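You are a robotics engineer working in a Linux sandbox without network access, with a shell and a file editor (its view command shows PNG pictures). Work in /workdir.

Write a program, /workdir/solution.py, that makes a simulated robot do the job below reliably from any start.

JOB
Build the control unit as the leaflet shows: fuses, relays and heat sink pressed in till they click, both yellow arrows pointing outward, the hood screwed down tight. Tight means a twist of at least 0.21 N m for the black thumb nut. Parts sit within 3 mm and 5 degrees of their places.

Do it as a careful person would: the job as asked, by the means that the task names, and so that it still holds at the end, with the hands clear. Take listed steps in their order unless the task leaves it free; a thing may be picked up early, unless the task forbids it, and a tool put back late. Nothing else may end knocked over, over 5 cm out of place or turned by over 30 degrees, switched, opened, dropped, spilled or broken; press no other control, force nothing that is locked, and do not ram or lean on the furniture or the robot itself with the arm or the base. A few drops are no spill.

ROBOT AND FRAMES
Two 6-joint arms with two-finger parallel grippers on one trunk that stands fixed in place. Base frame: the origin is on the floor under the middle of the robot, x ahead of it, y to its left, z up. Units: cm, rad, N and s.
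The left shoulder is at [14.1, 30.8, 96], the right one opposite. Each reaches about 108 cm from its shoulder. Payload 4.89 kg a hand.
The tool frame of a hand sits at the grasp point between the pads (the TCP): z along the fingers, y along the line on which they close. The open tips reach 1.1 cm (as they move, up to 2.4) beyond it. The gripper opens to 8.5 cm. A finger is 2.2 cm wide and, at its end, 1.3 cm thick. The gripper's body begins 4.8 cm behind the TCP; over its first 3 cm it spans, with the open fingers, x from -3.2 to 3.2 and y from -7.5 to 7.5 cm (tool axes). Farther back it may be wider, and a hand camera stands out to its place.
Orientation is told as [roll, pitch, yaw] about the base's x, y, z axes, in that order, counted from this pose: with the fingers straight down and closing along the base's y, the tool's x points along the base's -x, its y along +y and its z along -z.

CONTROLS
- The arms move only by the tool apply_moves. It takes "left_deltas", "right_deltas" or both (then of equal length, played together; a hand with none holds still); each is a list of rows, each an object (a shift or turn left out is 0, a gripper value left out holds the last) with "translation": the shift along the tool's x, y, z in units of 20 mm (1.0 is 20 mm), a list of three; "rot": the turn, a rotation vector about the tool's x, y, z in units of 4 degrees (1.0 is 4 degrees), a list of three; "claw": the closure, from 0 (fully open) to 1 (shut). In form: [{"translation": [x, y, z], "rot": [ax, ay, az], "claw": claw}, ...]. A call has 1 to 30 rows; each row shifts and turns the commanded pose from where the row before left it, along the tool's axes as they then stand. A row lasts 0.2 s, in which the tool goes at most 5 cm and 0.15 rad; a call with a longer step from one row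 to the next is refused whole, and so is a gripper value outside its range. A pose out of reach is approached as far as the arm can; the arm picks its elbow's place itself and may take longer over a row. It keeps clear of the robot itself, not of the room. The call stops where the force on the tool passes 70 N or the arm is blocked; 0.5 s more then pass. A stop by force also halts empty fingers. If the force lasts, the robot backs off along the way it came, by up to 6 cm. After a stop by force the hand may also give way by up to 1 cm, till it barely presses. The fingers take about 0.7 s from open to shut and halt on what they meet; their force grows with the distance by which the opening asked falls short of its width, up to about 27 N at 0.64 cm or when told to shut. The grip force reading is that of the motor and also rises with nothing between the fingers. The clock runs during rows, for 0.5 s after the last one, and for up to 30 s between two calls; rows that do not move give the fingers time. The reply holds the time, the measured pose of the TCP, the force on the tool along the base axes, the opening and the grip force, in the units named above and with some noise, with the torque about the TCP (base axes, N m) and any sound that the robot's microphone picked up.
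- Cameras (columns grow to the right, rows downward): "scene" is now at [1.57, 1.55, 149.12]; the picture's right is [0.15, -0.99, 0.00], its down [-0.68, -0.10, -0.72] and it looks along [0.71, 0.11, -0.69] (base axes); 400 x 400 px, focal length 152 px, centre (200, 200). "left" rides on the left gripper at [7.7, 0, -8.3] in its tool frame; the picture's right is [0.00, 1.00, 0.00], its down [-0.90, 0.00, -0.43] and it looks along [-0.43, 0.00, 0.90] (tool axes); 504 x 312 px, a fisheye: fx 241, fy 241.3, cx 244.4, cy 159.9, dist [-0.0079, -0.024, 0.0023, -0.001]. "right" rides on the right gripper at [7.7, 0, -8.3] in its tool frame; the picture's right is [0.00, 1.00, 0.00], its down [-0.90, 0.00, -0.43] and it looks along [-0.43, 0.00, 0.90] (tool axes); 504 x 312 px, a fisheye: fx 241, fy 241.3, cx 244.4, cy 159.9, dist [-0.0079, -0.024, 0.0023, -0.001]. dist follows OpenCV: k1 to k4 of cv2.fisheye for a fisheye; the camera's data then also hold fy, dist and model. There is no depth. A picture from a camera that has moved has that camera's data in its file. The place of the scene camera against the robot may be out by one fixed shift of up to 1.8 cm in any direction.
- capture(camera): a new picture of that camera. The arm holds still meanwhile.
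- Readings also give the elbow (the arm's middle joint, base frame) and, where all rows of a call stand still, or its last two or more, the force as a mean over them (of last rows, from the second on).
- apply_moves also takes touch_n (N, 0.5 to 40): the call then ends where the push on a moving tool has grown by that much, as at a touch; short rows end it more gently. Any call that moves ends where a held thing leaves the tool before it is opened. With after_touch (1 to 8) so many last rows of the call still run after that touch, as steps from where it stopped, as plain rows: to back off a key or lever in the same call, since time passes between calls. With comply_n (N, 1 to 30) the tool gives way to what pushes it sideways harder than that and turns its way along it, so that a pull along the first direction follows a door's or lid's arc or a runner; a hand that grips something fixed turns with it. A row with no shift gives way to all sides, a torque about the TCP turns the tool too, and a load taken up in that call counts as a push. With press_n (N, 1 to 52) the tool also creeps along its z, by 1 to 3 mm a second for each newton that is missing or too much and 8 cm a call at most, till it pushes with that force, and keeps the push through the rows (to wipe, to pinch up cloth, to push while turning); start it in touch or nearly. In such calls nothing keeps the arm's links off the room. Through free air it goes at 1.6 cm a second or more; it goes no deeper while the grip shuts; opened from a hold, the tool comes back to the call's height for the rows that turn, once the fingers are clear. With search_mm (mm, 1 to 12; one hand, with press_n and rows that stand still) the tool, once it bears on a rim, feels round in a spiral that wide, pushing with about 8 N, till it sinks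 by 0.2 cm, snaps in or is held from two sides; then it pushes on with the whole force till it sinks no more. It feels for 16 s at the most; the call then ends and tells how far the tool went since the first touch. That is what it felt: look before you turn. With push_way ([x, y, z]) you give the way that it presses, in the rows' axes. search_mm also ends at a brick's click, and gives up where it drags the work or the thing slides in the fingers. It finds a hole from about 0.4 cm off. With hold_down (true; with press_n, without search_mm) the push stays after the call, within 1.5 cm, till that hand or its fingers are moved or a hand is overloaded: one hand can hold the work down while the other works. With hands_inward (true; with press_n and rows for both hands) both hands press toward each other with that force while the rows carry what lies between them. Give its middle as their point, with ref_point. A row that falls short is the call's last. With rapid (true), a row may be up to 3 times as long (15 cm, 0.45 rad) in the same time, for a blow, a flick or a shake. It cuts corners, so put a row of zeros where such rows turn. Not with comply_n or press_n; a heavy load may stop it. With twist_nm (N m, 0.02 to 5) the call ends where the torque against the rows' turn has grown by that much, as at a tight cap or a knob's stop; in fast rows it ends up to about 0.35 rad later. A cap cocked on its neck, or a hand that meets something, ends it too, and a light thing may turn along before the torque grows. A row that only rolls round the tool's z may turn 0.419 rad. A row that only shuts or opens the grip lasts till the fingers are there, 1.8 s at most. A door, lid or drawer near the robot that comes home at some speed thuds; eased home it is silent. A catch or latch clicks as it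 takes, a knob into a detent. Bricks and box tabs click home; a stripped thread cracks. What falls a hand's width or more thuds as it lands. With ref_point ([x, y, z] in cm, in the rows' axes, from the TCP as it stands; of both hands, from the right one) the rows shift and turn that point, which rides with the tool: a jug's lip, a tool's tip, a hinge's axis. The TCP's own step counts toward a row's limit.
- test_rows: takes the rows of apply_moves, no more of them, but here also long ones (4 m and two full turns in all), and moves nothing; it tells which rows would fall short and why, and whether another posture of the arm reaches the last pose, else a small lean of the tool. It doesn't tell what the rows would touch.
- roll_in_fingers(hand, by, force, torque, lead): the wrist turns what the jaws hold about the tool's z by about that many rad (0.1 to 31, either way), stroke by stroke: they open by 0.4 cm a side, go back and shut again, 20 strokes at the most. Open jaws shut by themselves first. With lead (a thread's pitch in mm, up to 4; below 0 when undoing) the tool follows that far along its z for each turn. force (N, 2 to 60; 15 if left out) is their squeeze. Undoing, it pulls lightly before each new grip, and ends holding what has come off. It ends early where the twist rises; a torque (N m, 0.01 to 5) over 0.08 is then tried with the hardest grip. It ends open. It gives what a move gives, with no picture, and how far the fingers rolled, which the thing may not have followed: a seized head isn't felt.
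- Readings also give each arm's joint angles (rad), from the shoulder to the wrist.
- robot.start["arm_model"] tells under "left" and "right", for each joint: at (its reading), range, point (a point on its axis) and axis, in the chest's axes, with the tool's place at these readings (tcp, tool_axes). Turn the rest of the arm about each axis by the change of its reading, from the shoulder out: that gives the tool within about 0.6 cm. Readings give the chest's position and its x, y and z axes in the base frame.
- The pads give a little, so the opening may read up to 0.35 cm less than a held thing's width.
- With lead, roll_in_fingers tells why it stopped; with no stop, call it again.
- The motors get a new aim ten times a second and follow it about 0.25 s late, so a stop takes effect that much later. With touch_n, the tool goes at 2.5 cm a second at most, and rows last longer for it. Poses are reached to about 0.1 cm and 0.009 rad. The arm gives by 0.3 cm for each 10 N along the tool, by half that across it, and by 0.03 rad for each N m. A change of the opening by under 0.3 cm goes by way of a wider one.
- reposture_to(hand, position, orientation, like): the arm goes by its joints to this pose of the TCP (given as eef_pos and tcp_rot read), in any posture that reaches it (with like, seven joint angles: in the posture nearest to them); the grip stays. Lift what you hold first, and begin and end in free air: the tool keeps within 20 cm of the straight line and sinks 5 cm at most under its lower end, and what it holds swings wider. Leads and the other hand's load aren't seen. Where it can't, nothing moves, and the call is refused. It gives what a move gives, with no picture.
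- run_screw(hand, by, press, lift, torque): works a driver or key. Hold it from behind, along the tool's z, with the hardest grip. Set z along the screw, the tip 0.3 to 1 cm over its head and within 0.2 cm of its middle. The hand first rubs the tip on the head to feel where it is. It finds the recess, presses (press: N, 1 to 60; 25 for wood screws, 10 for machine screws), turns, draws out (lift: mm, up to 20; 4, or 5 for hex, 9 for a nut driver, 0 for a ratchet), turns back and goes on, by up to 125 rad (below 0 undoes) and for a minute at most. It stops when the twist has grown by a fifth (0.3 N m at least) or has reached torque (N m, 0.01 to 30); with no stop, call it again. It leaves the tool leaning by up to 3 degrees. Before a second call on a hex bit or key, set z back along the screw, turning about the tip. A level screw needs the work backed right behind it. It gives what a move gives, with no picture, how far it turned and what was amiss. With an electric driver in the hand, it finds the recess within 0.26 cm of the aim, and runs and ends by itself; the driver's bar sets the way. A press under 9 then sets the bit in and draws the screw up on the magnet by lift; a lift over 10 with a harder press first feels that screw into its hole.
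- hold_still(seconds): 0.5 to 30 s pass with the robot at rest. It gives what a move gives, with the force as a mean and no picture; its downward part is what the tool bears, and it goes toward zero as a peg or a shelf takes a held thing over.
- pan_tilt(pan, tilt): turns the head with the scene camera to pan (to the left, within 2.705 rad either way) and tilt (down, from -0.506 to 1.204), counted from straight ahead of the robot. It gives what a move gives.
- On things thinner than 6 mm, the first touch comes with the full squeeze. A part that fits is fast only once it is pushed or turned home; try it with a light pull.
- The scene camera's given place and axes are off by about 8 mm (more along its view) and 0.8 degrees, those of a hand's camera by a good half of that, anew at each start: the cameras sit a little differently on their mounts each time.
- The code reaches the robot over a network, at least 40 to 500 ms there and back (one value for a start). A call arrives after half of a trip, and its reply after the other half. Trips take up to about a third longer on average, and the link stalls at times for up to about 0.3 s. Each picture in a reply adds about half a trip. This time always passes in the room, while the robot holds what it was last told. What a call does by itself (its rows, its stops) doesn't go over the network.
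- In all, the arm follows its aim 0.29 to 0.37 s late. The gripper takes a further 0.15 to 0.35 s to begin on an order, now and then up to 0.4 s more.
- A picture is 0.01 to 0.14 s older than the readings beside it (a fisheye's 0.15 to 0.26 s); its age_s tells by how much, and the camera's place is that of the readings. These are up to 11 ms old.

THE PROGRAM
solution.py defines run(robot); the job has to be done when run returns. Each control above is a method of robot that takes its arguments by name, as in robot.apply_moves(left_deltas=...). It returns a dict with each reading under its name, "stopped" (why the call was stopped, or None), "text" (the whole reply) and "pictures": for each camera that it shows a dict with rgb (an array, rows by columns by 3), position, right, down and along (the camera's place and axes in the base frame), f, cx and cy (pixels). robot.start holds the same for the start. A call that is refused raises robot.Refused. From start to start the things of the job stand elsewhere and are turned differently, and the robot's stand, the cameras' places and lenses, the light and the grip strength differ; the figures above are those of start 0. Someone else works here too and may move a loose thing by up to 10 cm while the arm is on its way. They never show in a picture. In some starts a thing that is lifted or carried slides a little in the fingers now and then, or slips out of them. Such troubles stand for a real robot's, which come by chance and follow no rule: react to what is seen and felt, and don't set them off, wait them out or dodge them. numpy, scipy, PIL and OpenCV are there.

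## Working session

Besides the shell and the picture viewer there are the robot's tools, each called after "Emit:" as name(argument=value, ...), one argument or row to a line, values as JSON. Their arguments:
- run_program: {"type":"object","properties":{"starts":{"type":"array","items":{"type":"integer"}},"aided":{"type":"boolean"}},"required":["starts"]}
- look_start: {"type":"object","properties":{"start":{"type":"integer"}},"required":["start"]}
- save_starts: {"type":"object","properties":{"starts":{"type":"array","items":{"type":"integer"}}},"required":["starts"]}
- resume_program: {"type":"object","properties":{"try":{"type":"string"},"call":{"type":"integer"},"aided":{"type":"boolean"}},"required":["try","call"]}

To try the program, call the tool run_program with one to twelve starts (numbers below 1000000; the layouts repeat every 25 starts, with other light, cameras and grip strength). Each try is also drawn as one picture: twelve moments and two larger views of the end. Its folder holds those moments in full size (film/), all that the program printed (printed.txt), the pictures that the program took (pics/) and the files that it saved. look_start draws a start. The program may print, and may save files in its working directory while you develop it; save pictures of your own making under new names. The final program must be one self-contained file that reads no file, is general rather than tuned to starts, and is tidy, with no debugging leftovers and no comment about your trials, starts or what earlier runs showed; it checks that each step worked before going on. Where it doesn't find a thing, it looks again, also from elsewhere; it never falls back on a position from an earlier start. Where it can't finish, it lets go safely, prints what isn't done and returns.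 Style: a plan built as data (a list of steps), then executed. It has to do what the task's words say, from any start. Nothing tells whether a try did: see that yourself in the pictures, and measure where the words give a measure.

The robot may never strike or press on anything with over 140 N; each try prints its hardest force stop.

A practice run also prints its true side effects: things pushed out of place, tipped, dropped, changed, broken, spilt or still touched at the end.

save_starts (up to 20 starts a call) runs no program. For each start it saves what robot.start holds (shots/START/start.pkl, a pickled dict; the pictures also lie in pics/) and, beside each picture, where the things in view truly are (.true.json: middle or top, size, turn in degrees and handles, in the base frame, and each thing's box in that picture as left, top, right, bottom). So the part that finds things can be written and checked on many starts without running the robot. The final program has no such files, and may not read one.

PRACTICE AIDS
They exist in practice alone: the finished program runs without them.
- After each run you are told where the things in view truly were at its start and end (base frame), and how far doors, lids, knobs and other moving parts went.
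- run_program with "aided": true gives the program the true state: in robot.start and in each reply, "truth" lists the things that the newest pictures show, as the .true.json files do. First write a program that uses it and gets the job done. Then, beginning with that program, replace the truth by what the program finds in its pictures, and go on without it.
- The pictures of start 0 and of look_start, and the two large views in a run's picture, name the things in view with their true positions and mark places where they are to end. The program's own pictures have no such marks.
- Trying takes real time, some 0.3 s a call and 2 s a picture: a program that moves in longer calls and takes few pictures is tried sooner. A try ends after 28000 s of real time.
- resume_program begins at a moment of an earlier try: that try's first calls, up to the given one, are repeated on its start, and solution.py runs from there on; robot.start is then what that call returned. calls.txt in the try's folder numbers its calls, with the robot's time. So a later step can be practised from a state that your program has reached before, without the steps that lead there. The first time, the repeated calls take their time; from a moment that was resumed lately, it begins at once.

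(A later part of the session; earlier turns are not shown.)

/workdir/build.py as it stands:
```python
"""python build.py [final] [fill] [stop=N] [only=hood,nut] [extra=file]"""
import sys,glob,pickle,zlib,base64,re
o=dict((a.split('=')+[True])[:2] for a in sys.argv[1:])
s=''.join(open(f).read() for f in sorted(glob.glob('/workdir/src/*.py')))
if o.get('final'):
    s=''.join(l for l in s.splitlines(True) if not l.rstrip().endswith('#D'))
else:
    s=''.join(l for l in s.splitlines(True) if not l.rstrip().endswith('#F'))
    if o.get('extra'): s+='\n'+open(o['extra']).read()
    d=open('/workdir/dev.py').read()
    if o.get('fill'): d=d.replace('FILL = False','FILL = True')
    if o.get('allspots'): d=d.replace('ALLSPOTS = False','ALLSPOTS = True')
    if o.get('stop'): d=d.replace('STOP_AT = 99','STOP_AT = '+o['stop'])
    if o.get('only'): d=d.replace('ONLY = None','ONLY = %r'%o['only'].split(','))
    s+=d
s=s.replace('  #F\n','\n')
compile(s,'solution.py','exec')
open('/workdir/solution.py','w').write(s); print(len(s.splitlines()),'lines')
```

```bash
cd /workdir; ls; wc -l src/*.py dev.py build.py; cat src/a_geom.py src/b_shape.py
```

```text
ba0.py
bias.py
build.py
dev.py
dl.py
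dr.py
ds.py
ed.py
eng0.py
err.py
exp1.py
lib0.py
lib1.py
m1.py
m2.py
m3.py
m4.py
m5.py
mont.py
old
pics
runs
shots
show.py
slides.py
solution.py
src
start0
t1.py
t2.py
t3.py
t4.py
t5.py
t6.py
t7.py
tab.py
tl.py
   82 src/a_geom.py
  143 src/b_shape.py
  123 src/c_parts.py
  175 src/d_vision.py
  155 src/e_arm.py
  302 src/f_scene.py
   80 src/g_plan.py
   98 src/h_pilot.py
  127 src/i_scout.py
  319 src/j_builder.py
  107 dev.py
   18 build.py
 1729 total
import collections
import functools
import itertools

import cv2
import numpy as np
from scipy.ndimage import maximum_filter1d
from scipy.spatial.transform import Rotation

# ---------------------------------------------------------------- geometry

inv = np.linalg.inv
DOWN = np.diag([-1.0, 1.0, -1.0])        # the tool's axes with the fingers straight down


def turn(vector):
    """The rotation matrix of a rotation vector."""
    return cv2.Rodrigues(np.asarray(vector, float))[0]


def frame(position=(0, 0, 0), rotation=None):
    T = np.eye(4)
    T[:3, 3] = position
    if rotation is not None:
        T[:3, :3] = rotation
    return T


def flat(x, y, z, yaw=0.0):
    """The frame of something that stands upright."""
    return frame((x, y, z), turn((0, 0, yaw)))


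def raised(T, height):
    return frame((0, 0, height)) @ T


def at_height(T, z):
    return raised(T, z - T[2, 3])


def turned(T, angles):
    """T, turned about the vertical through its origin by each of these angles."""
    return [frame(T[:3, 3], turn((0, 0, angle)) @ T[:3, :3]) for angle in angles]


def nudge(six):
    return frame(six[:3], turn(six[3:6]))


def put(T, points):
    return np.asarray(points, float) @ T[:3, :3].T + T[:3, 3]


def wrap(angle, period=2 * np.pi):
    return (angle + period / 2) % period - period / 2


def heading(T):
    return float(np.arctan2(T[1, 0], T[0, 0]))


def unit(angle):
    return np.array([np.cos(angle), np.sin(angle)])


def hand_axes(yaw, lean=(0.0, 0.0)):
    """Tool axes for a turn about the vertical and a lean of the fingers toward (x, y), in rad."""
    return turn((lean[1], -lean[0], 0)) @ turn((0, 0, yaw)) @ DOWN


def yaw_and_lean(R):
    along = R[:3, 2]
    level = np.hypot(along[0], along[1])
    lean = along[:2] * (np.arctan2(level, -along[2]) / level if level > 1e-9 else 1.0)
    return heading(turn((lean[1], -lean[0], 0)).T @ R[:3, :3] @ DOWN), lean


def pose_error(T, goal):
    """Shift and rotation vector (base axes) that take T to goal."""
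    return np.r_[goal[:3, 3] - T[:3, 3], Rotation.from_matrix(goal[:3, :3] @ T[:3, :3].T).as_rotvec()]



# ---------------------------------------------------------------- shapes

class Shape:
    """The edges that a thing shows in a picture, and the convex solids that it fills."""

    FACES = 10

    def __init__(self, gap=0.15):
        self.gap = gap
        self.points, self.tangents = np.zeros((0, 3)), np.zeros((0, 3))
        self.tubes = []
        self.normals, self.offsets = np.zeros((0, self.FACES, 3)), np.zeros((0, self.FACES))
        self.balls = np.zeros((0, 4))
        self.extent, self.bottom = np.zeros(3), 0.0

    def _edge(self, points, tangents):
        self.points = np.r_[self.points, points]
        self.tangents = np.r_[self.tangents, np.broadcast_to(tangents, points.shape)]
        return self

    def _spread(self, length):
        count = max(1, round(length / self.gap))
        trim = min(0.12, length / 4)
        return trim + (np.arange(count)[:, None] + 0.5) / count * (length - 2 * trim)

    def line(self, a, b):
        way = np.subtract(b, a, dtype=float)
        length = np.linalg.norm(way)
        return self._edge(a + self._spread(length) * way / length, way / length)

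    def outline(self, *corners):
        for a, b in zip(corners, corners[1:] + corners[:1]):
            self.line(a, b)
        return self

    def rect(self, x, y, size_x, size_y, z):
        return self.outline(*[(x + i * size_x / 2, y + j * size_y / 2, z) for i, j in CORNERS])

    def circle(self, middle, radius, axis=2):
        count = max(12, round(2 * np.pi * radius / self.gap))
        cos, sin = unit(np.arange(count)[:, None] * 2 * np.pi / count)
        u, v, _ = np.roll(np.eye(3), 2 - axis, axis=0)
        return self._edge(middle + radius * (cos * u + sin * v), cos * v - sin * u)

    def solid(self, normals, offsets):
        index = np.arange(self.FACES) % len(offsets)
        self.normals = np.r_[self.normals, [np.asarray(normals, float)[index]]]
        self.offsets = np.r_[self.offsets, [np.asarray(offsets, float)[index]]]
        return self

    def _fill(self, low, high):
        """Balls that stand for the block from low to high when it is the one that moves."""
        size = np.subtract(high, low)
        self.extent, self.bottom = np.abs([self.extent, low, high]).max(0), min(self.bottom, low[2])
        radius = np.clip(size.min() / 2, 0.3, 1.5)
        lines = [np.linspace(a + radius, b - radius, int(np.ceil((b - a) / radius / 1.2 - 0.7))) if b - a > 2.01 * radius
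                 else [(a + b) / 2] for a, b in zip(low, high)]
        middles = np.stack(np.meshgrid(*lines), -1).reshape(-1, 3)
        self.balls = np.r_[self.balls, np.c_[middles, np.full(len(middles), radius)]]

    def block(self, x, y, size_x, size_y, bottom, top):
        low, high = np.array([x - size_x / 2, y - size_y / 2, bottom]), np.array([x + size_x / 2, y + size_y / 2, top])
        self._fill(low, high)
        return self.solid(np.r_[np.eye(3), -np.eye(3)], np.r_[high, -low])

    def box(self, x, y, size_x, size_y, bottom, top):
        for i, j in CORNERS:
            self.line(*[(x + i * size_x / 2, y + j * size_y / 2, z) for z in (bottom, top)])
        return self.block(x, y, size_x, size_y, bottom, top).rect(x, y, size_x, size_y, top).rect(x, y, size_x, size_y, bottom)

    def rod(self, foot, radius, length, axis=2, rims=(0, 1)):
        foot = np.array(foot, float)
        u, v, w = np.roll(np.eye(3), 2 - axis, axis=0)
        cos, sin = unit(np.arange(8)[:, None] * np.pi / 4)
        normals = np.r_[cos * u + sin * v, [w, -w]]
        self._fill(foot - radius * (u + v), foot + radius * (u + v) + length * w)
        self.solid(normals, normals @ foot + np.r_[[0.92 * radius] * 8, length, 0])
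        self.tubes.append((foot + self._spread(length) * w, w, radius))
        for rim in rims:
            self.circle(foot + rim * length * w, radius, axis)
        return self

    def edges(self, eye):
        """Edge points and their directions, with the outlines that round parts have from eye."""
        points, tangents = [self.points], [self.tangents]
        for spine, axis, radius in self.tubes:
            way = eye - spine[0]
            way -= axis * (way @ axis)
            distance = max(np.linalg.norm(way), radius * 1.01)
            share = radius / distance
            for side in (-1, 1):
                points.append(spine + share * (share * way + side * np.sqrt(1 - share ** 2) * np.cross(axis, way)))
                tangents.append(np.broadcast_to(axis, spine.shape))
        return np.vstack(points), np.vstack(tangents)

    def _heights(self, points):
        return (self.normals.reshape(-1, 3) @ points.T).reshape(*self.offsets.shape, -1) - self.offsets[..., None]

    def hides(self, points, eye, grow=-0.01):
        """Which points lie behind a solid as seen from eye."""
        at_point, at_eye = self._heights(points) - grow, self._heights(eye[None]) - grow
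        with np.errstate(divide="ignore", invalid="ignore"):
            crossing = at_point / (at_point - at_eye)
        enter = np.where(at_point > 0, np.where(at_eye > 0, 2, crossing), 0).max(1)
        leave = np.where((at_eye > 0) & (at_point <= 0), crossing, 1).min(1)
        return (enter < leave).any(0)

    def distance(self, points):
        """A lower bound on each point's distance from the solids."""
        return self._heights(points).max(1).min(0)


CORNERS = ((-1, -1), (1, -1), (1, 1), (-1, 1))
FULL_OPENING = 8.5
CAMERA_MOUNT = frame((7.69, 0, -8.3), np.array([[0, 1, 0], [-0.9027, 0, -0.4303], [-0.4303, 0, 0.9027]]).T)


def fingertip(opening):
    """How far the fingertips reach beyond the TCP at this opening."""
    return np.sqrt(5.75 ** 2 - (opening / 2 - 0.57) ** 2) - 3.3


@functools.lru_cache(None)
def finger_shape(millimetres):
    """Pads, links and knuckles at an opening, in the tool frame."""
    opening = millimetres / 10
    tip, shape = fingertip(opening), Shape()
    for side in (-1, 1):
        shape.block(0, side * (opening / 2 + 0.5), 2.2, 1.0, tip - 4, tip)
        shape.block(0, side * (opening / 2 + 1.2), 1.8, 1.0, tip - 4, tip - 0.9)
        shape.block(0, side * (opening / 2 + 1.9), 3.9, 3.8, tip - 8, tip - 3.6)
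        shape.block(0, side * (opening / 4 + 4.0), 2.6, 2.8, -8, tip - 4.4)
    return shape.block(0, 0, 6.4, 7.6, -8, -4.8)


@functools.lru_cache(None)
def hand_balls(millimetres):
    """Balls (x, y, z, radius) that stand for the whole hand, in the tool frame."""
    wrist = [(0, 0, z, 4.2) for z in np.arange(-10, -29, -3.0)]
    camera = [(x, y, z, 2.4) for x, z in ((8.0, -9.5), (5.0, -11.5)) for y in (-1, 1)]
    return np.r_[finger_shape(millimetres).balls, wrist, camera]
```

```bash
cd /workdir; cat src/c_parts.py src/d_vision.py
```

```text
# ---------------------------------------------------------------- the things of the job

PLATE_TOP, SPACER_HEIGHT, BOARD_TOP, HOOD_TOP, HANDLE_HEIGHT = 0.63, 1.2, 0.16, 5.76, 8.57
STUDS = [(6.0 * i, 4.0 * j) for i, j in CORNERS]
PILLARS = [(-8.8, -4.4), (8.8, 4.4)]
RELAY_SOCKETS = [(-4.9, 2.0), (-4.9, -2.0)]
FUSE_CLIPS = [(3.6, -0.5), (3.6, -3.0)]
SINK_SOCKET, FAN_POCKET, INLET_POCKET = (3.4, 2.9), (-9.8, 0.0), (9.6, 0.0)
PITCH, THREAD = 0.1, 0.62        # a nut's way for each turn, and in all
TWIST = 0.3                      # N m; the job asks for 0.21 at least


def socket(shape, place, size_x, size_y, bottom, top, wall=0.3):
    x, y = place
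    for side in (-1, 1):
        shape.block(x + side * (size_x - wall) / 2, y, wall, size_y, bottom, top)
        shape.block(x, y + side * (size_y - wall) / 2, size_x, wall, bottom, top)
    shape.rect(x, y, size_x, size_y, top).rect(x, y, size_x, size_y, bottom)
    for z in (bottom, top):
        shape.rect(x, y, size_x - 2 * wall, size_y - 2 * wall, z)


def chassis_shape():
    shape = Shape(0.3).block(0, 0, 22.5, 12.5, 0, PLATE_TOP).rect(0, 0, 22.5, 12.52, PLATE_TOP)
    shape.rect(0, 0, 8.03, 1.42, PLATE_TOP).rect(0, -5.79, 8.0, 0.95, PLATE_TOP)
    for x, y in STUDS:
        shape.rod((x, y, PLATE_TOP), 0.19, 2.1, rims=())
    for x, y in PILLARS:
        shape.rod((x, y, PLATE_TOP), 0.49, 5.52).rod((x, y, 6.15), 0.29, 1.65, rims=(1,))
    socket(shape, FAN_POCKET, 2.17, 5.66, PLATE_TOP, 1.72)
    socket(shape, INLET_POCKET, 2.62, 5.66, PLATE_TOP, 1.56)
    return shape


def board_shape():
    shape = Shape(0.2).block(0, 0, 14, 10, 0, BOARD_TOP).rect(0, 0, 14, 10, BOARD_TOP)
    shape.block(-0.6, 0, 2.2, 2.8, BOARD_TOP, 2.72).rect(-0.6, 0, 2.2, 2.8, 2.72)
    for x in (-1.26, 0.06):
        shape.line((x, -1.3, 2.72), (x, 1.3, 2.72))
    for x, y in STUDS:
        shape.circle((x, y, BOARD_TOP), 0.47)
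    for place in RELAY_SOCKETS:
        socket(shape, place, 3.5, 2.8, BOARD_TOP, 0.73)
    socket(shape, SINK_SOCKET, 3.68, 2.86, BOARD_TOP, 0.62)
    for x, y in FUSE_CLIPS:
        for side in (-1, 1):
            shape.block(x + side * 1.45, y, 0.6, 1.7, BOARD_TOP, 1.04)
    return shape


def fuse_shape():
    shape = Shape(0.12).rod((-1.9, 0, 0), 0.5, 3.8, axis=0)
    return shape.circle((-1, 0, 0), 0.51, axis=0).circle((1, 0, 0), 0.51, axis=0)


def sink_shape():
    shape = Shape(0.2).block(0, 0, 3.0, 2.2, 0, 2.45)
    for x in np.linspace(-1.41, 1.41, 8):
        shape.rect(x, 0, 0.18, 2.2, 2.45)
    for i, j in CORNERS:
        shape.line((i * 1.5, j * 1.1, 0), (i * 1.5, j * 1.1, 2.45))
    return shape


def arrowed_box(size_x, size_y, height, tail, point):
    return Shape().box(0, 0, size_x, size_y, 0, height).outline((tail, -0.71, height), (point, 0, height), (tail, 0.71, height))


def hood_shape():
    shape = Shape(0.3).block(0, 0, 22.55, 12.5, 0, HOOD_TOP).rect(0, 0, 22.55, 12.5, HOOD_TOP)
    for i, j in CORNERS:
        shape.line((i * 11.27, j * 6.25, 0), (i * 11.27, j * 6.25, HOOD_TOP))
    for side, (x, y) in zip((-1, 1), PILLARS):
        shape.line((-11.27, side * 6.25, 0), (11.27, side * 6.25, 0))
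        shape.circle((x, y, HOOD_TOP), 0.77).circle((x, y, HOOD_TOP), 0.37)
        shape.rod((side * 4.5, 0, HOOD_TOP), 0.56, 1.7, rims=()).block(side * 4.2, 0, 1.7, 1.1, 7.5, 9.1)
    return shape.rod((-3.3, 0, HANDLE_HEIGHT), 0.56, 6.6, axis=0, rims=())


def leaflet_shape():
    slope = np.array([0, -26.5, 13.4]) / 29.7
    shape = Shape(1.0).outline((-21, 0, 0.05), (21, 0, 0.05), (21, 13.4, 26.5), (-21, 13.4, 26.5))
    shape.extent = np.array([21, 19.3, 26.5])
    return shape.solid([slope, (1, 0, 0), (-1, 0, 0), (0, 1, 0), (0, 0, 1), (0, 0, -1)], [0, 21, 21, 19.3, 26.5, 0])


SHAPES = {
    "chassis": chassis_shape(),
    "board": board_shape(),
    "hood": hood_shape(),
    "leaflet": leaflet_shape(),
    "rest": Shape(0.3).block(0, 0, 6.1, 10, 0, 0.2).rect(0, 0, 6.1, 10, 0.2),
    "fuse": fuse_shape(),
    "sink": sink_shape(),
    "relay": Shape().box(0, 0, 2.77, 2.08, 0, 2.44),
    "inlet": arrowed_box(1.96, 4.92, 3.21, -0.3, 0.77),
    "fan": arrowed_box(1.47, 4.95, 4.96, -0.42, 0.64),
    "spacer": Shape(0.1).rod((0, 0, 0), 0.59, 1.1).circle((0, 0, 1.1), 0.26),
    "nut": Shape().rod((0, 0, 0.65), 1.37, 1.19).rod((0, 0, 0), 0.76, 0.65, rims=(0,)).circle((0, 0, 1.84), 0.31),
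}

# The smallest turn about the vertical after which a thing looks the same; 0 for round ones.
PERIOD = {"hood": np.pi, "rest": np.pi, "fuse": np.pi, "sink": np.pi, "relay": np.pi, "spacer": 0.0, "nut": 0.0}
ARROWED = ("inlet", "fan")


class Thing:
    def __init__(self, kind, pose):
        self.kind, self.pose, self.shape = kind, pose, SHAPES[kind]
        self.period = PERIOD.get(kind, 2 * np.pi)
        self.fitted = False
        self.evidence = 0.0           # its best edge match
        self.detail = 0.0             # pixels to the cm in the picture that its pose is from

    @property
    def place(self):
        return self.pose[:3, 3]

    def covers(self, point):
        x, y, _ = put(inv(self.pose), point)
        return abs(x) < self.shape.extent[0] + 0.3 and (0 if self.kind == "leaflet" else -self.shape.extent[1] - 0.3) < y < self.shape.extent[1] + 0.3


# ---------------------------------------------------------------- pictures

def camera_frame(picture):
    u, _, v = np.linalg.svd(np.array([picture["right"], picture["down"], picture["along"]]).T)
    return frame(picture["position"], u @ v)


def sample(image, uv):
    uv = uv.astype(np.float32)
    return cv2.remap(image, uv[..., 0], uv[..., 1], cv2.INTER_LINEAR)


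class View:
    """A picture of a hand camera, with the hand's pose and opening when it was taken."""

    def __init__(self, arm, picture):
        self.arm, self.data, self.opening = arm, picture, arm.opening
        self.given = camera_frame(picture)
        self.tool = self.given @ inv(CAMERA_MOUNT)
        self.image = cv2.GaussianBlur(np.asarray(picture["rgb"], np.float32), (0, 0), 0.6)
        self.centre = np.array([picture["cx"], picture["cy"]])
        self.focus = np.array([picture["f"], picture["fy"]])
        self.colours = None

    @property
    def camera(self):
        return self.given @ self.arm.lens

    def _stretch(self, angle):
        return np.polyval([*self.data["dist"][::-1], 1], angle ** 2)

    def project(self, points, camera=None):
        q = put(inv(self.camera if camera is None else camera), points)
        off_axis = np.maximum(np.hypot(q[..., 0], q[..., 1]), 1e-9)
        angle = np.minimum(np.arctan2(off_axis, q[..., 2]), 1.5)
        return self.centre + self.focus * q[..., :2] * (angle * self._stretch(angle) / off_axis)[..., None]

    def rays(self, uv):
        plane = (np.asarray(uv, float) - self.centre) / self.focus
        angle = bent = np.maximum(np.linalg.norm(plane, axis=-1, keepdims=True), 1e-9)
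        for _ in range(6):
            angle = bent / self._stretch(angle)
        return np.concatenate([plane * np.sin(angle) / bent, np.cos(angle)], -1) @ self.camera[:3, :3].T

    def on_level(self, uv, z):
        rays, eye = self.rays(uv), self.camera[:3, 3]
        return eye + rays * (z - eye[2]) / np.minimum(rays[..., 2:], -1e-3)

    def scale(self, point):
        """Pixels to the cm at that point."""
        return self.focus[0] / np.linalg.norm(point - self.camera[:3, 3])

    def inside(self, uv):
        return (np.linalg.norm(uv - self.centre, axis=-1) < 232) & (uv[..., 1] > 4) & (uv[..., 1] < len(self.image) - 6)

    def hidden(self, points, others=(), grow=0.15):
        """Which points the fingers, made thicker by grow, or other things cover."""
        eye, back = self.camera[:3, 3], inv(self.tool)
        covered = finger_shape(round(self.opening * 10)).hides(put(back, points), put(back, eye), grow)
        rays = (points - eye) / np.linalg.norm(points - eye, axis=1, keepdims=True)
        for thing in others:
            way = thing.place - eye
            passing = ~covered & (way @ way - (rays @ way) ** 2 < thing.shape.extent @ thing.shape.extent)
            if passing.any():
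                back = inv(thing.pose)
                covered[passing] = thing.shape.hides(put(back, points[passing]), put(back, eye), -0.02)
        return covered

    def grid(self, step):
        rows, columns = self.image.shape[:2]
        return np.stack(np.meshgrid(np.arange(0, columns, step), np.arange(0, rows, step)), -1) + (step - 1) / 2

    def enlarge(self, mask):
        return cv2.resize(mask.astype(np.uint8), self.image.shape[1::-1], interpolation=cv2.INTER_NEAREST) > 0

    def directions(self):
        """For each pixel, the doubled angle of the colour gradient, scaled by how surely there is an edge."""
        gx, gy = (cv2.Sobel(self.image, cv2.CV_32F, i, 1 - i, scale=1 / 8) for i in (1, 0))
        xx, yy, xy = (gx * gx).sum(2), (gy * gy).sum(2), (gx * gy).sum(2)
        floor = cv2.GaussianBlur(xx + yy, (0, 0), 2.0) * 0.5 + 20
        return np.dstack([xx - yy, 2 * xy]) / (xx + yy + floor)[..., None]

    def edge_offsets(self, uv, normals, reach):
        """How far along each normal the nearest clear edge lies, and how much to trust it."""
        steps = np.arange(-reach - 1, reach + 1.01, 0.5)
        line = uv[:, None] + normals[:, None] * steps[:, None]
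        profile = sum(sample(self.image, line + side * normals[:, None, ::-1] * (1, -1)) for side in (-0.7, 0, 0.7)) / 3
        slope = np.linalg.norm(profile[:, 2:] - profile[:, :-2], axis=2)
        before, peak, after, steps = slope[:, :-2], slope[:, 1:-1], slope[:, 2:], steps[2:-2]
        merit = np.where((peak >= before) & (peak > after), peak * np.exp(-0.5 * (steps / (0.6 * reach)) ** 2), 0)
        best = np.arange(len(uv)), merit.argmax(1)
        before, peak, after = before[best], peak[best], after[best]
        offsets = steps[best[1]] + 0.25 * (before - after) / np.minimum(before - 2 * peak + after, -1e-6)
        found = merit[best] > 0
        return np.where(found, offsets, 0), np.clip((peak - 3) / 15, 0, 1) * found


def visible_edges(shape, pose, view, others=(), spacing=0.0):
    """The shape's edge points that this view shows, with their pixels and normals in the picture."""
    eye = put(inv(pose), view.camera[:3, 3])
    stride = max(1, int(spacing / shape.gap / view.scale(pose[:3, 3])))
    points, tangents = (part[::stride] for part in shape.edges(eye))
    uv = view.project(put(pose, points))
    along = view.project(put(pose, points + 0.01 * tangents)) - uv
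    length = np.linalg.norm(along, axis=1)
    keep = view.inside(uv) & (length > 0.0025 * view.scale(pose[:3, 3]))
    if keep.any():
        keep[keep] = ~shape.hides(points[keep], eye) & ~view.hidden(put(pose, points[keep]), others)
    return points[keep], uv[keep], along[keep, ::-1] * (1, -1) / length[keep, None]


def scan(shape, poses, views, reach, others=()):
    """Of these poses, each shifted level by up to reach, the one whose edges match best, and that match (0 to 1)."""
    pixels = reach * max(view.scale(poses[0][:3, 3]) for view in views)
    tiles = int(pixels / 22) + 1
    count = int(np.ceil(pixels / tiles))
    shifts = np.array(list(itertools.product(np.arange(-count, count + 1) / max(count, 1) * reach / tiles, repeat=2)))
    middles = (2 * np.arange(tiles) + 1 - tiles) * reach / tiles
    best = -np.inf, poses[0], 0.0
    for x, y, pose in itertools.product(middles, middles, poses):
        pose = frame((x, y, 0)) @ pose
        total, seen = np.zeros(len(shifts)), 6
        for view in views:
            points, uv, normals = visible_edges(shape, pose, view, others, spacing=2.5)
            if len(points):
                drift = np.stack([view.project(put(pose, points) + 0.1 * way) - uv for way in np.eye(3)[:2]]) * 10
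                field = sample(view.directions, uv + np.tensordot(shifts, drift, 1))
                doubled = np.c_[normals[:, 0] ** 2 - normals[:, 1] ** 2, 2 * normals[:, 0] * normals[:, 1]]
                total += field.reshape(len(shifts), -1) @ doubled.ravel()
                seen += len(points)
        if total.max() / seen ** 0.5 > best[0]:
            best = total.max() / seen ** 0.5, frame((*shifts[total.argmax()], 0)) @ pose, total.max() / seen
    return best[1:]


def match(shape, pose, views, others=()):
    return scan(shape, [pose], views, 0, others)[1]


def solve(shape, views, model, spread, others=(), reaches=(3, 2, 1.5)):
    """The parameters that lay the shape's edges on the pictures' edges.

    model(x, view) gives the thing's pose and the camera's; spread is how far each parameter may be from zero.
    """
    spread = np.asarray(spread, float)
    x, free = np.zeros(len(spread)), np.flatnonzero(spread)
    prior = spread[free] ** -2
    for reach in reaches:
        misses, slopes, trusts = [np.zeros(0)], [np.zeros((0, len(free)))], [np.zeros(0)]
        for view in views:
            pose, camera = model(x, view)
            points, uv, normals = visible_edges(shape, view.camera @ inv(camera) @ pose, view, others)
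            if len(points):
                offsets, trust = view.edge_offsets(uv, normals, reach)
                varied = [model(x + 1e-4 * np.eye(len(x))[i], view) for i in free]
                slopes.append(np.stack([((view.project(put(T, points), C) - uv) * normals).sum(1) for T, C in varied], 1) / 1e-4)
                misses.append(-offsets)
                trusts.append(trust)
        miss, slope, trust = np.concatenate(misses), np.vstack(slopes), np.concatenate(trusts)
        step = np.zeros(len(free))
        for _ in range(10):
            weight = trust / (1 + ((miss + slope @ step) / max(0.35, reach / 5)) ** 2) ** 1.5 / 0.5 ** 2
            step = -np.linalg.solve(slope.T @ (slope * weight[:, None]) + np.diag(prior), slope.T @ (weight * miss) + prior * x[free])
        x[free] += step
    return x


def refine(shape, pose, views, spread, others=(), about=None):
    """The pose fitted to the pictures; spread holds for shifts and turns along the axes of the frame about."""
    about = pose if about is None else about
    rest = inv(about) @ pose
    return about @ nudge(solve(shape, views, lambda x, view: (about @ nudge(x) @ rest, view.camera), spread, others)) @ rest
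```

```bash
cd /workdir; cat src/e_arm.py src/f_scene.py
```

```text
# ---------------------------------------------------------------- the arms

class Trouble(Exception):
    """Something did not go as planned."""


GRAIN = np.array([0.1] * 3 + [np.radians(0.5)] * 3)        # the arm follows its aim in steps of this size


class Arm:
    """One arm: its reach, its moves and its camera."""

    def __init__(self, robot, side):
        self.robot, self.side = robot, side
        model = robot.start["arm_model"][side]
        joints = np.array(model["point"]) + robot.start["chest position"]
        axes = np.array(model["axis"])
        tcp = np.array(model["tcp"]) + robot.start["chest position"]
        self.shoulder = joints[0]
        self.span = sum(np.linalg.norm(np.cross(joints[b] - joints[a], axes[1])) for a, b in ((1, 3), (3, 4)))
        self.sidestep = (joints[5] - joints[0]) @ axes[1]
        self.wrist_link = abs((joints[6] - joints[5]) @ axes[5])
        self.hand_length = abs((tcp - joints[5]) @ axes[6])
        self.lens = np.eye(4)             # the camera's true place against its given one
        self.calibrated = False
        self.bias = np.zeros(6)           # from the readings to the pose that the pictures give
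        self.sounds = ""
        self.load = None                  # the thing in the fingers,
        self.hold, self.width = None, 0   # its pose in the tool frame and its width between the pads
        self.note(robot.start)

    def note(self, reply):
        self.reply = reply
        axes = Rotation.from_euler("xyz", reply[self.side + "_tcp_rot"]).as_matrix() @ DOWN
        self.read_pose = frame(reply[self.side + "_eef_pos"], axes)
        self.pose = frame(self.read_pose[:3, 3] + self.bias[:3], turn(self.bias[3:]) @ axes)
        self.opening = reply[self.side + "_gripper_width"]
        self.force = np.array(reply[self.side + "_wrist_force"])
        self.sounds += " " + str(reply.get("heard") or "")
        return reply

    @property
    def load_pose(self):
        return self.pose @ self.hold

    @property
    def holding(self):
        return self.load is not None and abs(self.opening - self.width) < 0.5

    def posture(self, T):
        """The bearing of the arm's plane and the two wrist joints' places for the tool pose T."""
        outer = T[:3, 3] - self.hand_length * T[:3, 2]
        way = outer - self.shoulder
        bearing = np.arctan2(way[1], way[0]) - np.arcsin(np.clip(self.sidestep / np.hypot(way[0], way[1]), -1, 1))
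        across = np.r_[unit(bearing + np.pi / 2), 0]
        link = np.cross(T[:3, 2], across)
        return bearing, outer, outer - self.wrist_link * link / np.linalg.norm(link)

    def roll(self, T):
        _, outer, inner = self.posture(T)
        link = (outer - inner) / self.wrist_link
        return np.arctan2(link @ T[:3, 1], -link @ T[:3, 0])

    def stretch(self, T):
        return np.sqrt(max(np.sum((self.posture(T)[2] - self.shoulder) ** 2) - self.sidestep ** 2, 0))

    def spare_reach(self, T):
        """By how many cm the arm could stretch farther than to T; negative where T is out of reach."""
        stretch = self.stretch(T)
        return min(self.span - stretch, stretch - 22, (2.96 - abs(self.roll(T))) * 30)

    def drawn_in(self, T, least=0.0):
        """T, moved toward the shoulder by at least this much and till it is within reach."""
        inward = np.r_[-unit(self.posture(T)[0]), 0]
        for pull in least + np.arange(60):
            if self.stretch(frame(inward * pull) @ T) < self.span - 0.7:
                break
        return frame(inward * pull) @ T

    def balls(self, T, opening, loaded=False):
        """Balls that stand for the hand, the wrist and what is held, with the tool at T."""
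        bearing, outer, inner = self.posture(T)
        housing = inner - np.r_[unit(bearing + np.pi / 2), 0] * self.sidestep
        wrist = [outer + (inner - outer) * f for f in (0, 0.5, 1, 1.25)] + [inner + (housing - inner) * f for f in (0.4, 0.8, 1.25)]
        parts = [(T, hand_balls(round(opening * 10)))] + ([(T @ self.hold, self.load.shape.balls)] if loaded else [])
        return np.vstack([np.c_[put(pose, balls[:, :3]), balls[:, 3]] for pose, balls in parts] + [np.c_[wrist, [5.0] * len(wrist)]])

    def outward(self, place):
        """The bearing along which the arm reaches out to this place."""
        return self.posture(frame(place, DOWN))[0]

    def between(self, start, goal, step, angle=0.13):
        """Poses along the straight way to goal; the wrist rolls the way round that its range allows."""
        (yaw0, lean0), (yaw1, lean1) = yaw_and_lean(start), yaw_and_lean(goal)
        expected = self.posture(goal)[0] - self.roll(goal) - self.posture(start)[0] + self.roll(start)
        swing = expected + wrap(yaw1 - yaw0 - expected)
        shift = goal[:3, 3] - start[:3, 3]
        count = max(1, int(np.ceil(max(np.linalg.norm(shift) / step, np.hypot(swing, np.linalg.norm(lean1 - lean0)) / angle))))
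        return [frame(start[:3, 3] + shift * f, hand_axes(yaw0 + swing * f, lean0 + (lean1 - lean0) * f))
                for f in np.arange(1, count + 1) / count]

    def play(self, rows, **options):
        """Runs rows; tells why they were cut short, or None."""
        for first in range(0, len(rows), 30):
            reply = self.note(self.robot.apply_moves(**{self.side + "_deltas": rows[first:first + 30]}, **options))
            stop = reply["stopped"] or next((key for key in reply if "reach" in key), None)
            if stop and "left the tool" in stop and self.load:
                raise Trouble("the %s has slipped out" % self.load.kind)
            if stop:
                return stop
        return None

    def move(self, *goals, step=4.0, rest=2, **options):
        rows, last = [], self.pose
        for goal in goals:
            for T in self.between(last, goal, step):
                change = inv(last) @ T
                rows.append({"translation": (change[:3, 3] / 2).tolist(),
                             "rot": (Rotation.from_matrix(change[:3, :3]).as_rotvec(degrees=True) / 4).tolist()})
                last = T
        return self.play(rows + [{} for _ in range(rest)], **options)

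    def go(self, *goals, **options):
        """A move that should meet nothing."""
        stop = self.move(*goals, **options)
        if stop:
            raise Trouble(stop)

    def correct(self, pose, goal):
        """Takes pose, which rides with the tool, to goal in whole steps; tells whether it was off."""
        error = pose_error(pose, goal) / GRAIN
        change = np.trunc(error + 0.35 * np.sign(error)) * GRAIN
        if change.any():
            self.go(frame(pose[:3, 3] + change[:3], turn(change[3:]) @ pose[:3, :3]) @ inv(pose) @ self.pose, step=0.5, rest=3)
        return change.any()

    def grip(self, opening):
        self.play([{"claw": float(np.clip(1 - opening / FULL_OPENING, 0, 1))}, {}, {}])

    def press(self, force):
        """Pushes straight down with this force for a moment."""
        self.play([{} for _ in range(12)], press_n=force, push_way=(-self.pose[2, :3]).tolist())

    def screw(self, angle):
        """Turns the load along a thread; tells how far the fingers rolled, and why they stopped short, or None."""
        reply = self.note(self.robot.roll_in_fingers(hand=self.side, by=angle, force=15, torque=TWIST, lead=np.copysign(10 * PITCH, angle)))
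        return reply.get("fingers rolled", 0.0), reply["stopped"]

    def look(self):
        view = View(self, self.robot.capture(camera=self.side)["pictures"][self.side])
        self.bias += 0.3 * (pose_error(self.read_pose, view.tool) - self.bias)
        self.pose = view.tool
        return view


# ---------------------------------------------------------------- what lies where

BENCH_HEIGHT = 74.0          # a first guess; the calibration measures it
FUSE_ON_REST = 1.26

# How a thing shows on the mat: its colour, the least and greatest patch of it in cm2, the height of that patch's middle,
# the pixels to the cm that it takes to tell it, and the least edge match. Large things come first.
Sign = collections.namedtuple("Sign", "colour least most height scale match")

SIGNS = {
    "chassis": Sign("grey", 120, 420, 0.6, 3.5, 0.33),
    "hood": Sign("smoke", 110, 520, 4.0, 3.5, 0.28),
    "board": Sign("green", 50, 200, 0.2, 3.5, 0.33),
    "rest": Sign("grey", 30, 90, 0.2, 3.5, 0.33),
    "inlet": Sign("blue", 4, 30, 1.9, 4.0, 0.38),
    "relay": Sign("orange", 2.5, 17, 1.4, 4.0, 0.38),
    "fan": Sign("black", 4, 40, 2.7, 4.5, 0.42),
    "nut": Sign("black", 2.5, 12, 1.3, 4.0, 0.42),
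    "fuse": Sign("white", 1.0, 5.5, 0.9, 7.5, 0.29),
    "sink": Sign("metal", 2.5, 18, 1.8, 8.0, 0.42),
    "spacer": Sign("white", 0.25, 3.2, 1.0, 6.0, 0.28),
}
LARGE = ("chassis", "hood", "board", "rest")


def tint_of(image):
    """How much greener than red, and than blue, each pixel is (logarithms)."""
    logs = np.log(image + 8)
    return logs[..., 1:2] - logs[..., [0, 2]]


def patches(mask, close=3):
    closed = cv2.morphologyEx(mask.astype(np.uint8), cv2.MORPH_CLOSE, np.ones((close, close)))
    count, labels, stats, middles = cv2.connectedComponentsWithStats(closed)
    return [(stats[i, cv2.CC_STAT_AREA], middles[i], labels, i) for i in range(1, count) if stats[i, cv2.CC_STAT_AREA] > 3]


def rectangle_of(points, z):
    """The frame (x along it, y away from the robot) and the size of the least rectangle round these points."""
    middle, size, angle = cv2.minAreaRect(points[:, :2].astype(np.float32))
    yaw = np.radians(angle) + (np.pi / 2 if size[0] < size[1] else 0)
    return flat(*middle, z, yaw if unit(yaw + np.pi / 2) @ middle > 0 else yaw + np.pi), np.sort(size)[::-1]


def find_bench(picture):
    """The green mat as the scene camera shows it, or None."""
    image = cv2.GaussianBlur(np.asarray(picture["rgb"], np.float32), (0, 0), 1.0)
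    rows, columns = np.indices(image.shape[:2])
    camera = camera_frame(picture)
    rays = np.dstack([columns - picture["cx"], rows - picture["cy"], np.full(rows.shape, picture["f"])]) @ camera[:3, :3].T
    ground = camera[:2, 3] + rays[..., :2] * (BENCH_HEIGHT - camera[2, 3]) / np.minimum(rays[..., 2:], -0.1)
    near = (np.linalg.norm(ground, axis=2) < 160) & (image[..., 1] > 50)
    tint = tint_of(image)
    tint -= np.median(tint[near], 0)
    green = near & (tint @ (1, 0.7) > 0.12) & (tint[..., 0] > 0.05) & (tint[..., 1] > -0.01)
    if green.sum() < 800:
        return None
    mat = near & (np.linalg.norm(tint - np.median(tint[green], 0), axis=2) < 0.075)
    pieces = patches(cv2.morphologyEx(mat.astype(np.uint8), cv2.MORPH_OPEN, np.ones((3, 3))), 1)
    largest = max([area for area, *_ in pieces], default=0)
    if largest < 500:
        return None
    return rectangle_of(ground[np.isin(pieces[0][2], [i for area, _, _, i in pieces if area > 0.08 * largest])], BENCH_HEIGHT)


def silhouette(view, thing, grow=0):
    points = thing.shape.edges(put(inv(thing.pose), view.camera[:3, 3]))[0]
    mask = np.zeros(view.image.shape[:2], np.uint8)
    cv2.fillConvexPoly(mask, cv2.convexHull(np.round(view.project(put(thing.pose, points))).astype(np.int32)), 1)
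    return cv2.dilate(mask, np.ones((2 * grow + 1, 2 * grow + 1))) > 0


def arrow_way(view, thing):
    """Above zero where the yellow arrow on top points along the thing's x, below zero where against it, else 0."""
    x, y = np.meshgrid(np.linspace(-1, 1, 41) * thing.shape.extent[0], np.linspace(-1.2, 1.2, 25))
    points = put(thing.pose, np.stack([x, y, np.full(x.shape, thing.shape.extent[2])], -1))
    colour = np.log(sample(view.image, view.project(points)) + 8)
    warmth = colour[..., 0] - colour[..., 2]
    yellow = warmth > (np.percentile(warmth, 97) + max(np.percentile(warmth, 30), 0)) / 2
    if np.percentile(warmth, 97) < 0.4 or view.hidden(points[yellow], ()).any():
        return 0
    off = x[yellow] - x[yellow].mean()
    skew = (off ** 3).mean() / (off ** 2).mean() ** 1.5
    return skew if abs(skew) > 0.15 else 0


class Scene:
    """The bench and the things on it, as far as the pictures have shown them."""

    def __init__(self, bench, size):
        self.bench, self.size = bench, size
        self.level = BENCH_HEIGHT
        self.things = []
        self.last_seen = {}           # for each kind, where one was lost from sight

    def all(self, kind):
        return [thing for thing in self.things if thing.kind == kind]

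    def loose(self, kind):
        return [thing for thing in self.all(kind) if not thing.fitted]

    def lacks(self, kind):
        if ALLSPOTS and SPY.tag == "search": return True  #D
        return len(self.all(kind)) < STOCK[kind]

    def surest(self, kind):
        """The loose things of this kind, less the doubtful ones where there are too many."""
        spare = max(0, len(self.all(kind)) - STOCK[kind])
        return sorted(self.loose(kind), key=lambda thing: thing.evidence)[spare:]

    def near(self, thing, distance=25):
        return [other for other in self.things if other is not thing and np.linalg.norm(other.place - thing.place) < distance]

    def inside_bench(self, points):
        """How far these points lie inside the mat's edges."""
        return (self.size / 2 - np.abs(put(inv(self.bench), points)[..., :2])).min(-1)

    def before_wall(self, points):
        """How far these points lie short of the back of the bench."""
        return self.size[1] / 2 - 4 - put(inv(self.bench), points)[..., 1]

    def clearance(self, balls, ignore=()):
        """The least gap between these balls and any thing or the wall; the mat itself is left to the caller."""
        middles, radii = balls[:, :3], balls[:, 3]
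        gap = (self.before_wall(middles) - radii).min()
        for thing in self.things:
            if thing not in ignore:
                local = put(inv(thing.pose), middles)
                close = np.linalg.norm(np.maximum(np.abs(local) - thing.shape.extent, 0), axis=1) - radii < min(gap, 4)
                if close.any():
                    gap = min(gap, (thing.shape.distance(local[close]) - radii[close]).min())
        return min(gap, 4)

    def spots(self):
        """Points spread over the free parts of the mat."""
        lines = [np.linspace(2 - half, half - 2, int(half / 2)) for half in self.size / 2]
        points = put(self.bench, [(x, y, self.level + 1 - self.bench[2, 3]) for x, y in itertools.product(*lines)])
        return np.array([point for point in points if not any(thing.covers(point) for thing in self.things)])

    def shown(self, points, view, distance):
        """Which of these points the picture shows well, from no farther than this."""
        uv = view.project(points)
        return ((np.linalg.norm(points - view.camera[:3, 3], axis=1) < distance) & (np.abs(uv - view.centre) < (190, 135)).all(1)
                & ~view.hidden(points, self.things, 1.0))

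    def set_level(self, level):
        for thing in self.things:
            thing.pose, thing.detail = raised(thing.pose, level - self.level), 0
        self.level = level

    def colours(self, view):
        """Masks of the colours that matter, judged against the mat in the same picture."""
        if view.colours is None:
            grid = view.grid(3)
            ground = view.on_level(grid, self.level)
            clear = view.inside(grid) & (view.focus[0] / np.linalg.norm(ground - view.camera[:3, 3], axis=2) > 3.2)
            clear &= ~view.hidden(ground.reshape(-1, 3), (), 0.3).reshape(clear.shape)
            inward = self.inside_bench(ground)
            within, around = view.enlarge(clear & (inward > 0.5)), view.enlarge(clear & (inward > -3))
            tint, light = tint_of(view.image), np.log(view.image + 8).mean(2)
            greenness = tint @ (1, 0.7)
            mat = within & (greenness > 0.1) & (greenness < 0.5) & (view.image[..., 1] > 60)
            if mat.sum() < 500:
                view.colours = collections.defaultdict(lambda: np.zeros_like(mat))
                return view.colours
            usual = np.median(tint[mat & (greenness >= np.median(greenness[mat]))], 0)
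            for _ in range(3):
                mat = view.enlarge(clear & (inward > -8)) & (np.linalg.norm(tint - usual, axis=2) < 0.06) & (view.image[..., 1] > 50)
                usual = np.median(tint[mat], 0)
            red, blue = np.moveaxis(usual - tint, 2, 0)
            share = mat.astype(np.float32)
            light -= ((cv2.GaussianBlur(light * share, (0, 0), 10) + 1e-3 * np.median(light[mat]))
                      / (cv2.GaussianBlur(share, (0, 0), 10) + 1e-3))
            grey = (red > 0.075) & (red < 0.26) & (blue > -0.12) & (blue < 0.22)
            yellow = (red > 0.12) & (red < 0.42) & (blue < -0.3)
            view.colours = {
                "seen": around,
                "mat": mat & (np.abs(light) < 0.3),
                "grey": within & (grey | yellow),
                "metal": within & (red > -0.05) & (red < 0.26) & ((red > 0.05) | (light < -0.2)),
                "white": around & grey & (light > 0.07),
                "black": around & ((light < -0.55) & (red > -0.07) | (light < -0.35) & (red > 0.075)) & (np.abs(blue) < 0.3),
                "smoke": around & (np.abs(red) < 0.075) & (blue > 0.05) & (blue < 0.22),
                "green": around & (red < -0.1) & (blue < -0.02),
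                "blue": around & (blue > 0.33),
                "orange": around & (red > 0.4) & (blue < -0.25),
                "warm": (red > 0.12) & (blue < -0.2),
            }
        return view.colours

    def measure_bench(self, views):
        """Sets the mat's near edge and its ends by the hand cameras' pictures."""
        ground = [view.on_level(np.argwhere(cv2.erode(self.colours(view)["mat"].astype(np.uint8), np.ones((5, 5))))[::7, ::-1], self.level)
                  for view in views]
        ground = put(inv(self.bench), np.vstack(ground))
        if len(ground) > 1000:
            low, high = np.percentile(ground[:, :2], (0.02, 99.98), axis=0)
            high[1] = self.size[1] / 2
            self.bench, self.size = self.bench @ flat(*(low + high) / 2, 0), high - low + (1, 0)
        for view in views:
            view.colours = None

    def find_leaflet(self, views):
        """Seeks the leaflet's outline all along the back of the bench."""
        shape, (length, depth) = SHAPES["leaflet"], self.size / 2
        places = itertools.product(np.arange(24 - length, length - 20, 7), depth - np.array([16, 23, 30]))
        poses = [self.bench @ flat(x, y, 0, angle) for x, y in places for angle in np.arange(-0.15, 0.16, 0.025)]
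        pose = refine(shape, scan(shape, poses, views, 3.5)[0], views, (1, 1, 0, 0, 0, 0.05))
        if match(shape, pose, views) > 0.35:
            self.things.append(Thing("leaflet", pose))

    def track(self, thing, views, reach, swing=0.0, others=None):
        """The pose near the known one that fits these pictures best, and how well."""
        others = self.near(thing) if others is None else others
        step = 1.5 / (max(view.scale(thing.place) for view in views) * np.hypot(*thing.shape.extent[:2]))
        count = int(np.ceil(min(swing, thing.period / 2) / step))
        pose = scan(thing.shape, turned(thing.pose, np.arange(-count, count + 1) * step), views, reach, others)[0]
        pose = refine(thing.shape, pose, views, (0.3, 0.3, 0, 0, 0, 0.05 if thing.period else 0), others)
        if thing.kind in ARROWED and views[0].scale(thing.place) > 9 and arrow_way(views[0], Thing(thing.kind, pose)) < 0:
            pose = pose @ flat(0, 0, 0, np.pi)
        return pose, match(thing.shape, pose, views, others)

    def shift_unit(self, change):
        for thing in self.things:
            if thing.fitted:
                thing.pose = change @ thing.pose

    def share_in_view(self, thing, view, others):
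        corners = put(thing.pose, thing.shape.points[::max(1, len(thing.shape.points) // 40)])
        return np.mean(view.inside(view.project(corners)) & ~view.hidden(corners, others))

    def resting_height(self, kind, place):
        if kind != "fuse":
            return self.level
        on_rest = any((np.abs(put(inv(rest.pose), place)[:2]) < rest.shape.extent[:2]).all() for rest in self.all("rest"))
        return self.level + (FUSE_ON_REST if on_rest else 0.5)

    def review(self, thing, view, others):
        """Checks a known thing against a picture: measures it anew, or forgets it where it is gone."""
        scale, sign = view.scale(thing.place), SIGNS[thing.kind]
        if scale < sign.scale or self.share_in_view(thing, view, others) < 0.75:
            return
        pose, quality = self.track(thing, [view], *((0.5, 0.04) if thing.detail > 7 else (1.3, 0.1)), others)
        colours, telling = self.colours(view), scale > min(thing.detail, 8)
        patch = silhouette(view, Thing(thing.kind, pose)) & colours["seen"]
        bare = (colours["mat"] & patch).sum() > 0.85 * patch.sum() > 0
        if quality > (1 if bare else 0.85) * sign.match:
            thing.evidence = max(thing.evidence, quality)
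            if telling:
                thing.pose, thing.detail = pose, scale
        elif telling or bare:
            self.things.remove(thing)
            self.last_seen[thing.kind] = thing.place

    def discover(self, kind, view, larger):
        """Tries each patch of the kind's colour that no known thing explains."""
        sign, colours = SIGNS[kind], self.colours(view)
        free, large = colours[sign.colour].copy(), kind in LARGE
        for thing in larger + self.all(kind):
            if free.any() and (kind, thing.kind) != ("fuse", "rest"):
                free &= ~silhouette(view, thing, 3)
        for area, middle, labels, index in patches(free, 7 if large else 3):
            place = view.on_level(middle, self.level + sign.height)
            scale = view.scale(place)
            if scale < sign.scale or not sign.least < area / scale ** 2 < sign.most:
                continue
            thing = Thing(kind, flat(*place[:2], self.resting_height(kind, place)))
            if large:
                outline = rectangle_of(view.on_level(np.argwhere(labels == index)[:, ::-1], place[2]), self.level)[0]
                starts = turned(outline, np.arange(0, thing.period, np.pi) + (np.pi / 2 if kind == "rest" else 0))
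                tries = [self.track(Thing(kind, start), [view], 3.0, 0.25, larger) for start in starts]
            else:
                tries = [self.track(thing, [view], 0.4 + 0.3 * sign.height, np.pi, larger)]
            thing.pose, thing.evidence = max(tries, key=lambda result: result[1])
            patch, thing.detail = silhouette(view, thing, 1), scale
            inner = ((labels == index) & patch).sum()
            filled = inner > 0.65 * area and inner > (0.2 if sign.colour in ("white", "metal") else 0.35) * patch.sum()
            if thing.evidence > sign.match and filled and (kind not in ARROWED or (colours["warm"] & patch).any()):
                self.add(thing, larger)

    def add(self, thing, larger):
        """Enters a new thing, unless a better known one of the same or a larger kind stands there."""
        for other in self.things[:]:
            if {thing.kind, other.kind} != {"fuse", "rest"} and not other.fitted and (
                    other.covers(thing.place) or thing.covers(other.place)):
                if other in larger or other.kind == thing.kind:
                    return
                self.things.remove(other)
        self.things.append(thing)

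    def notice(self, views, kinds=SIGNS):
        """Brings the list of things up to date with these pictures."""
        larger = [thing for thing in self.things if thing.fitted or thing.kind not in SIGNS]
        for kind in kinds:
            for view in views:
                for thing in self.loose(kind):
                    self.review(thing, view, larger)
                if kind not in LARGE or not self.all(kind):
                    self.discover(kind, view, larger)
            larger += self.loose(kind)
```

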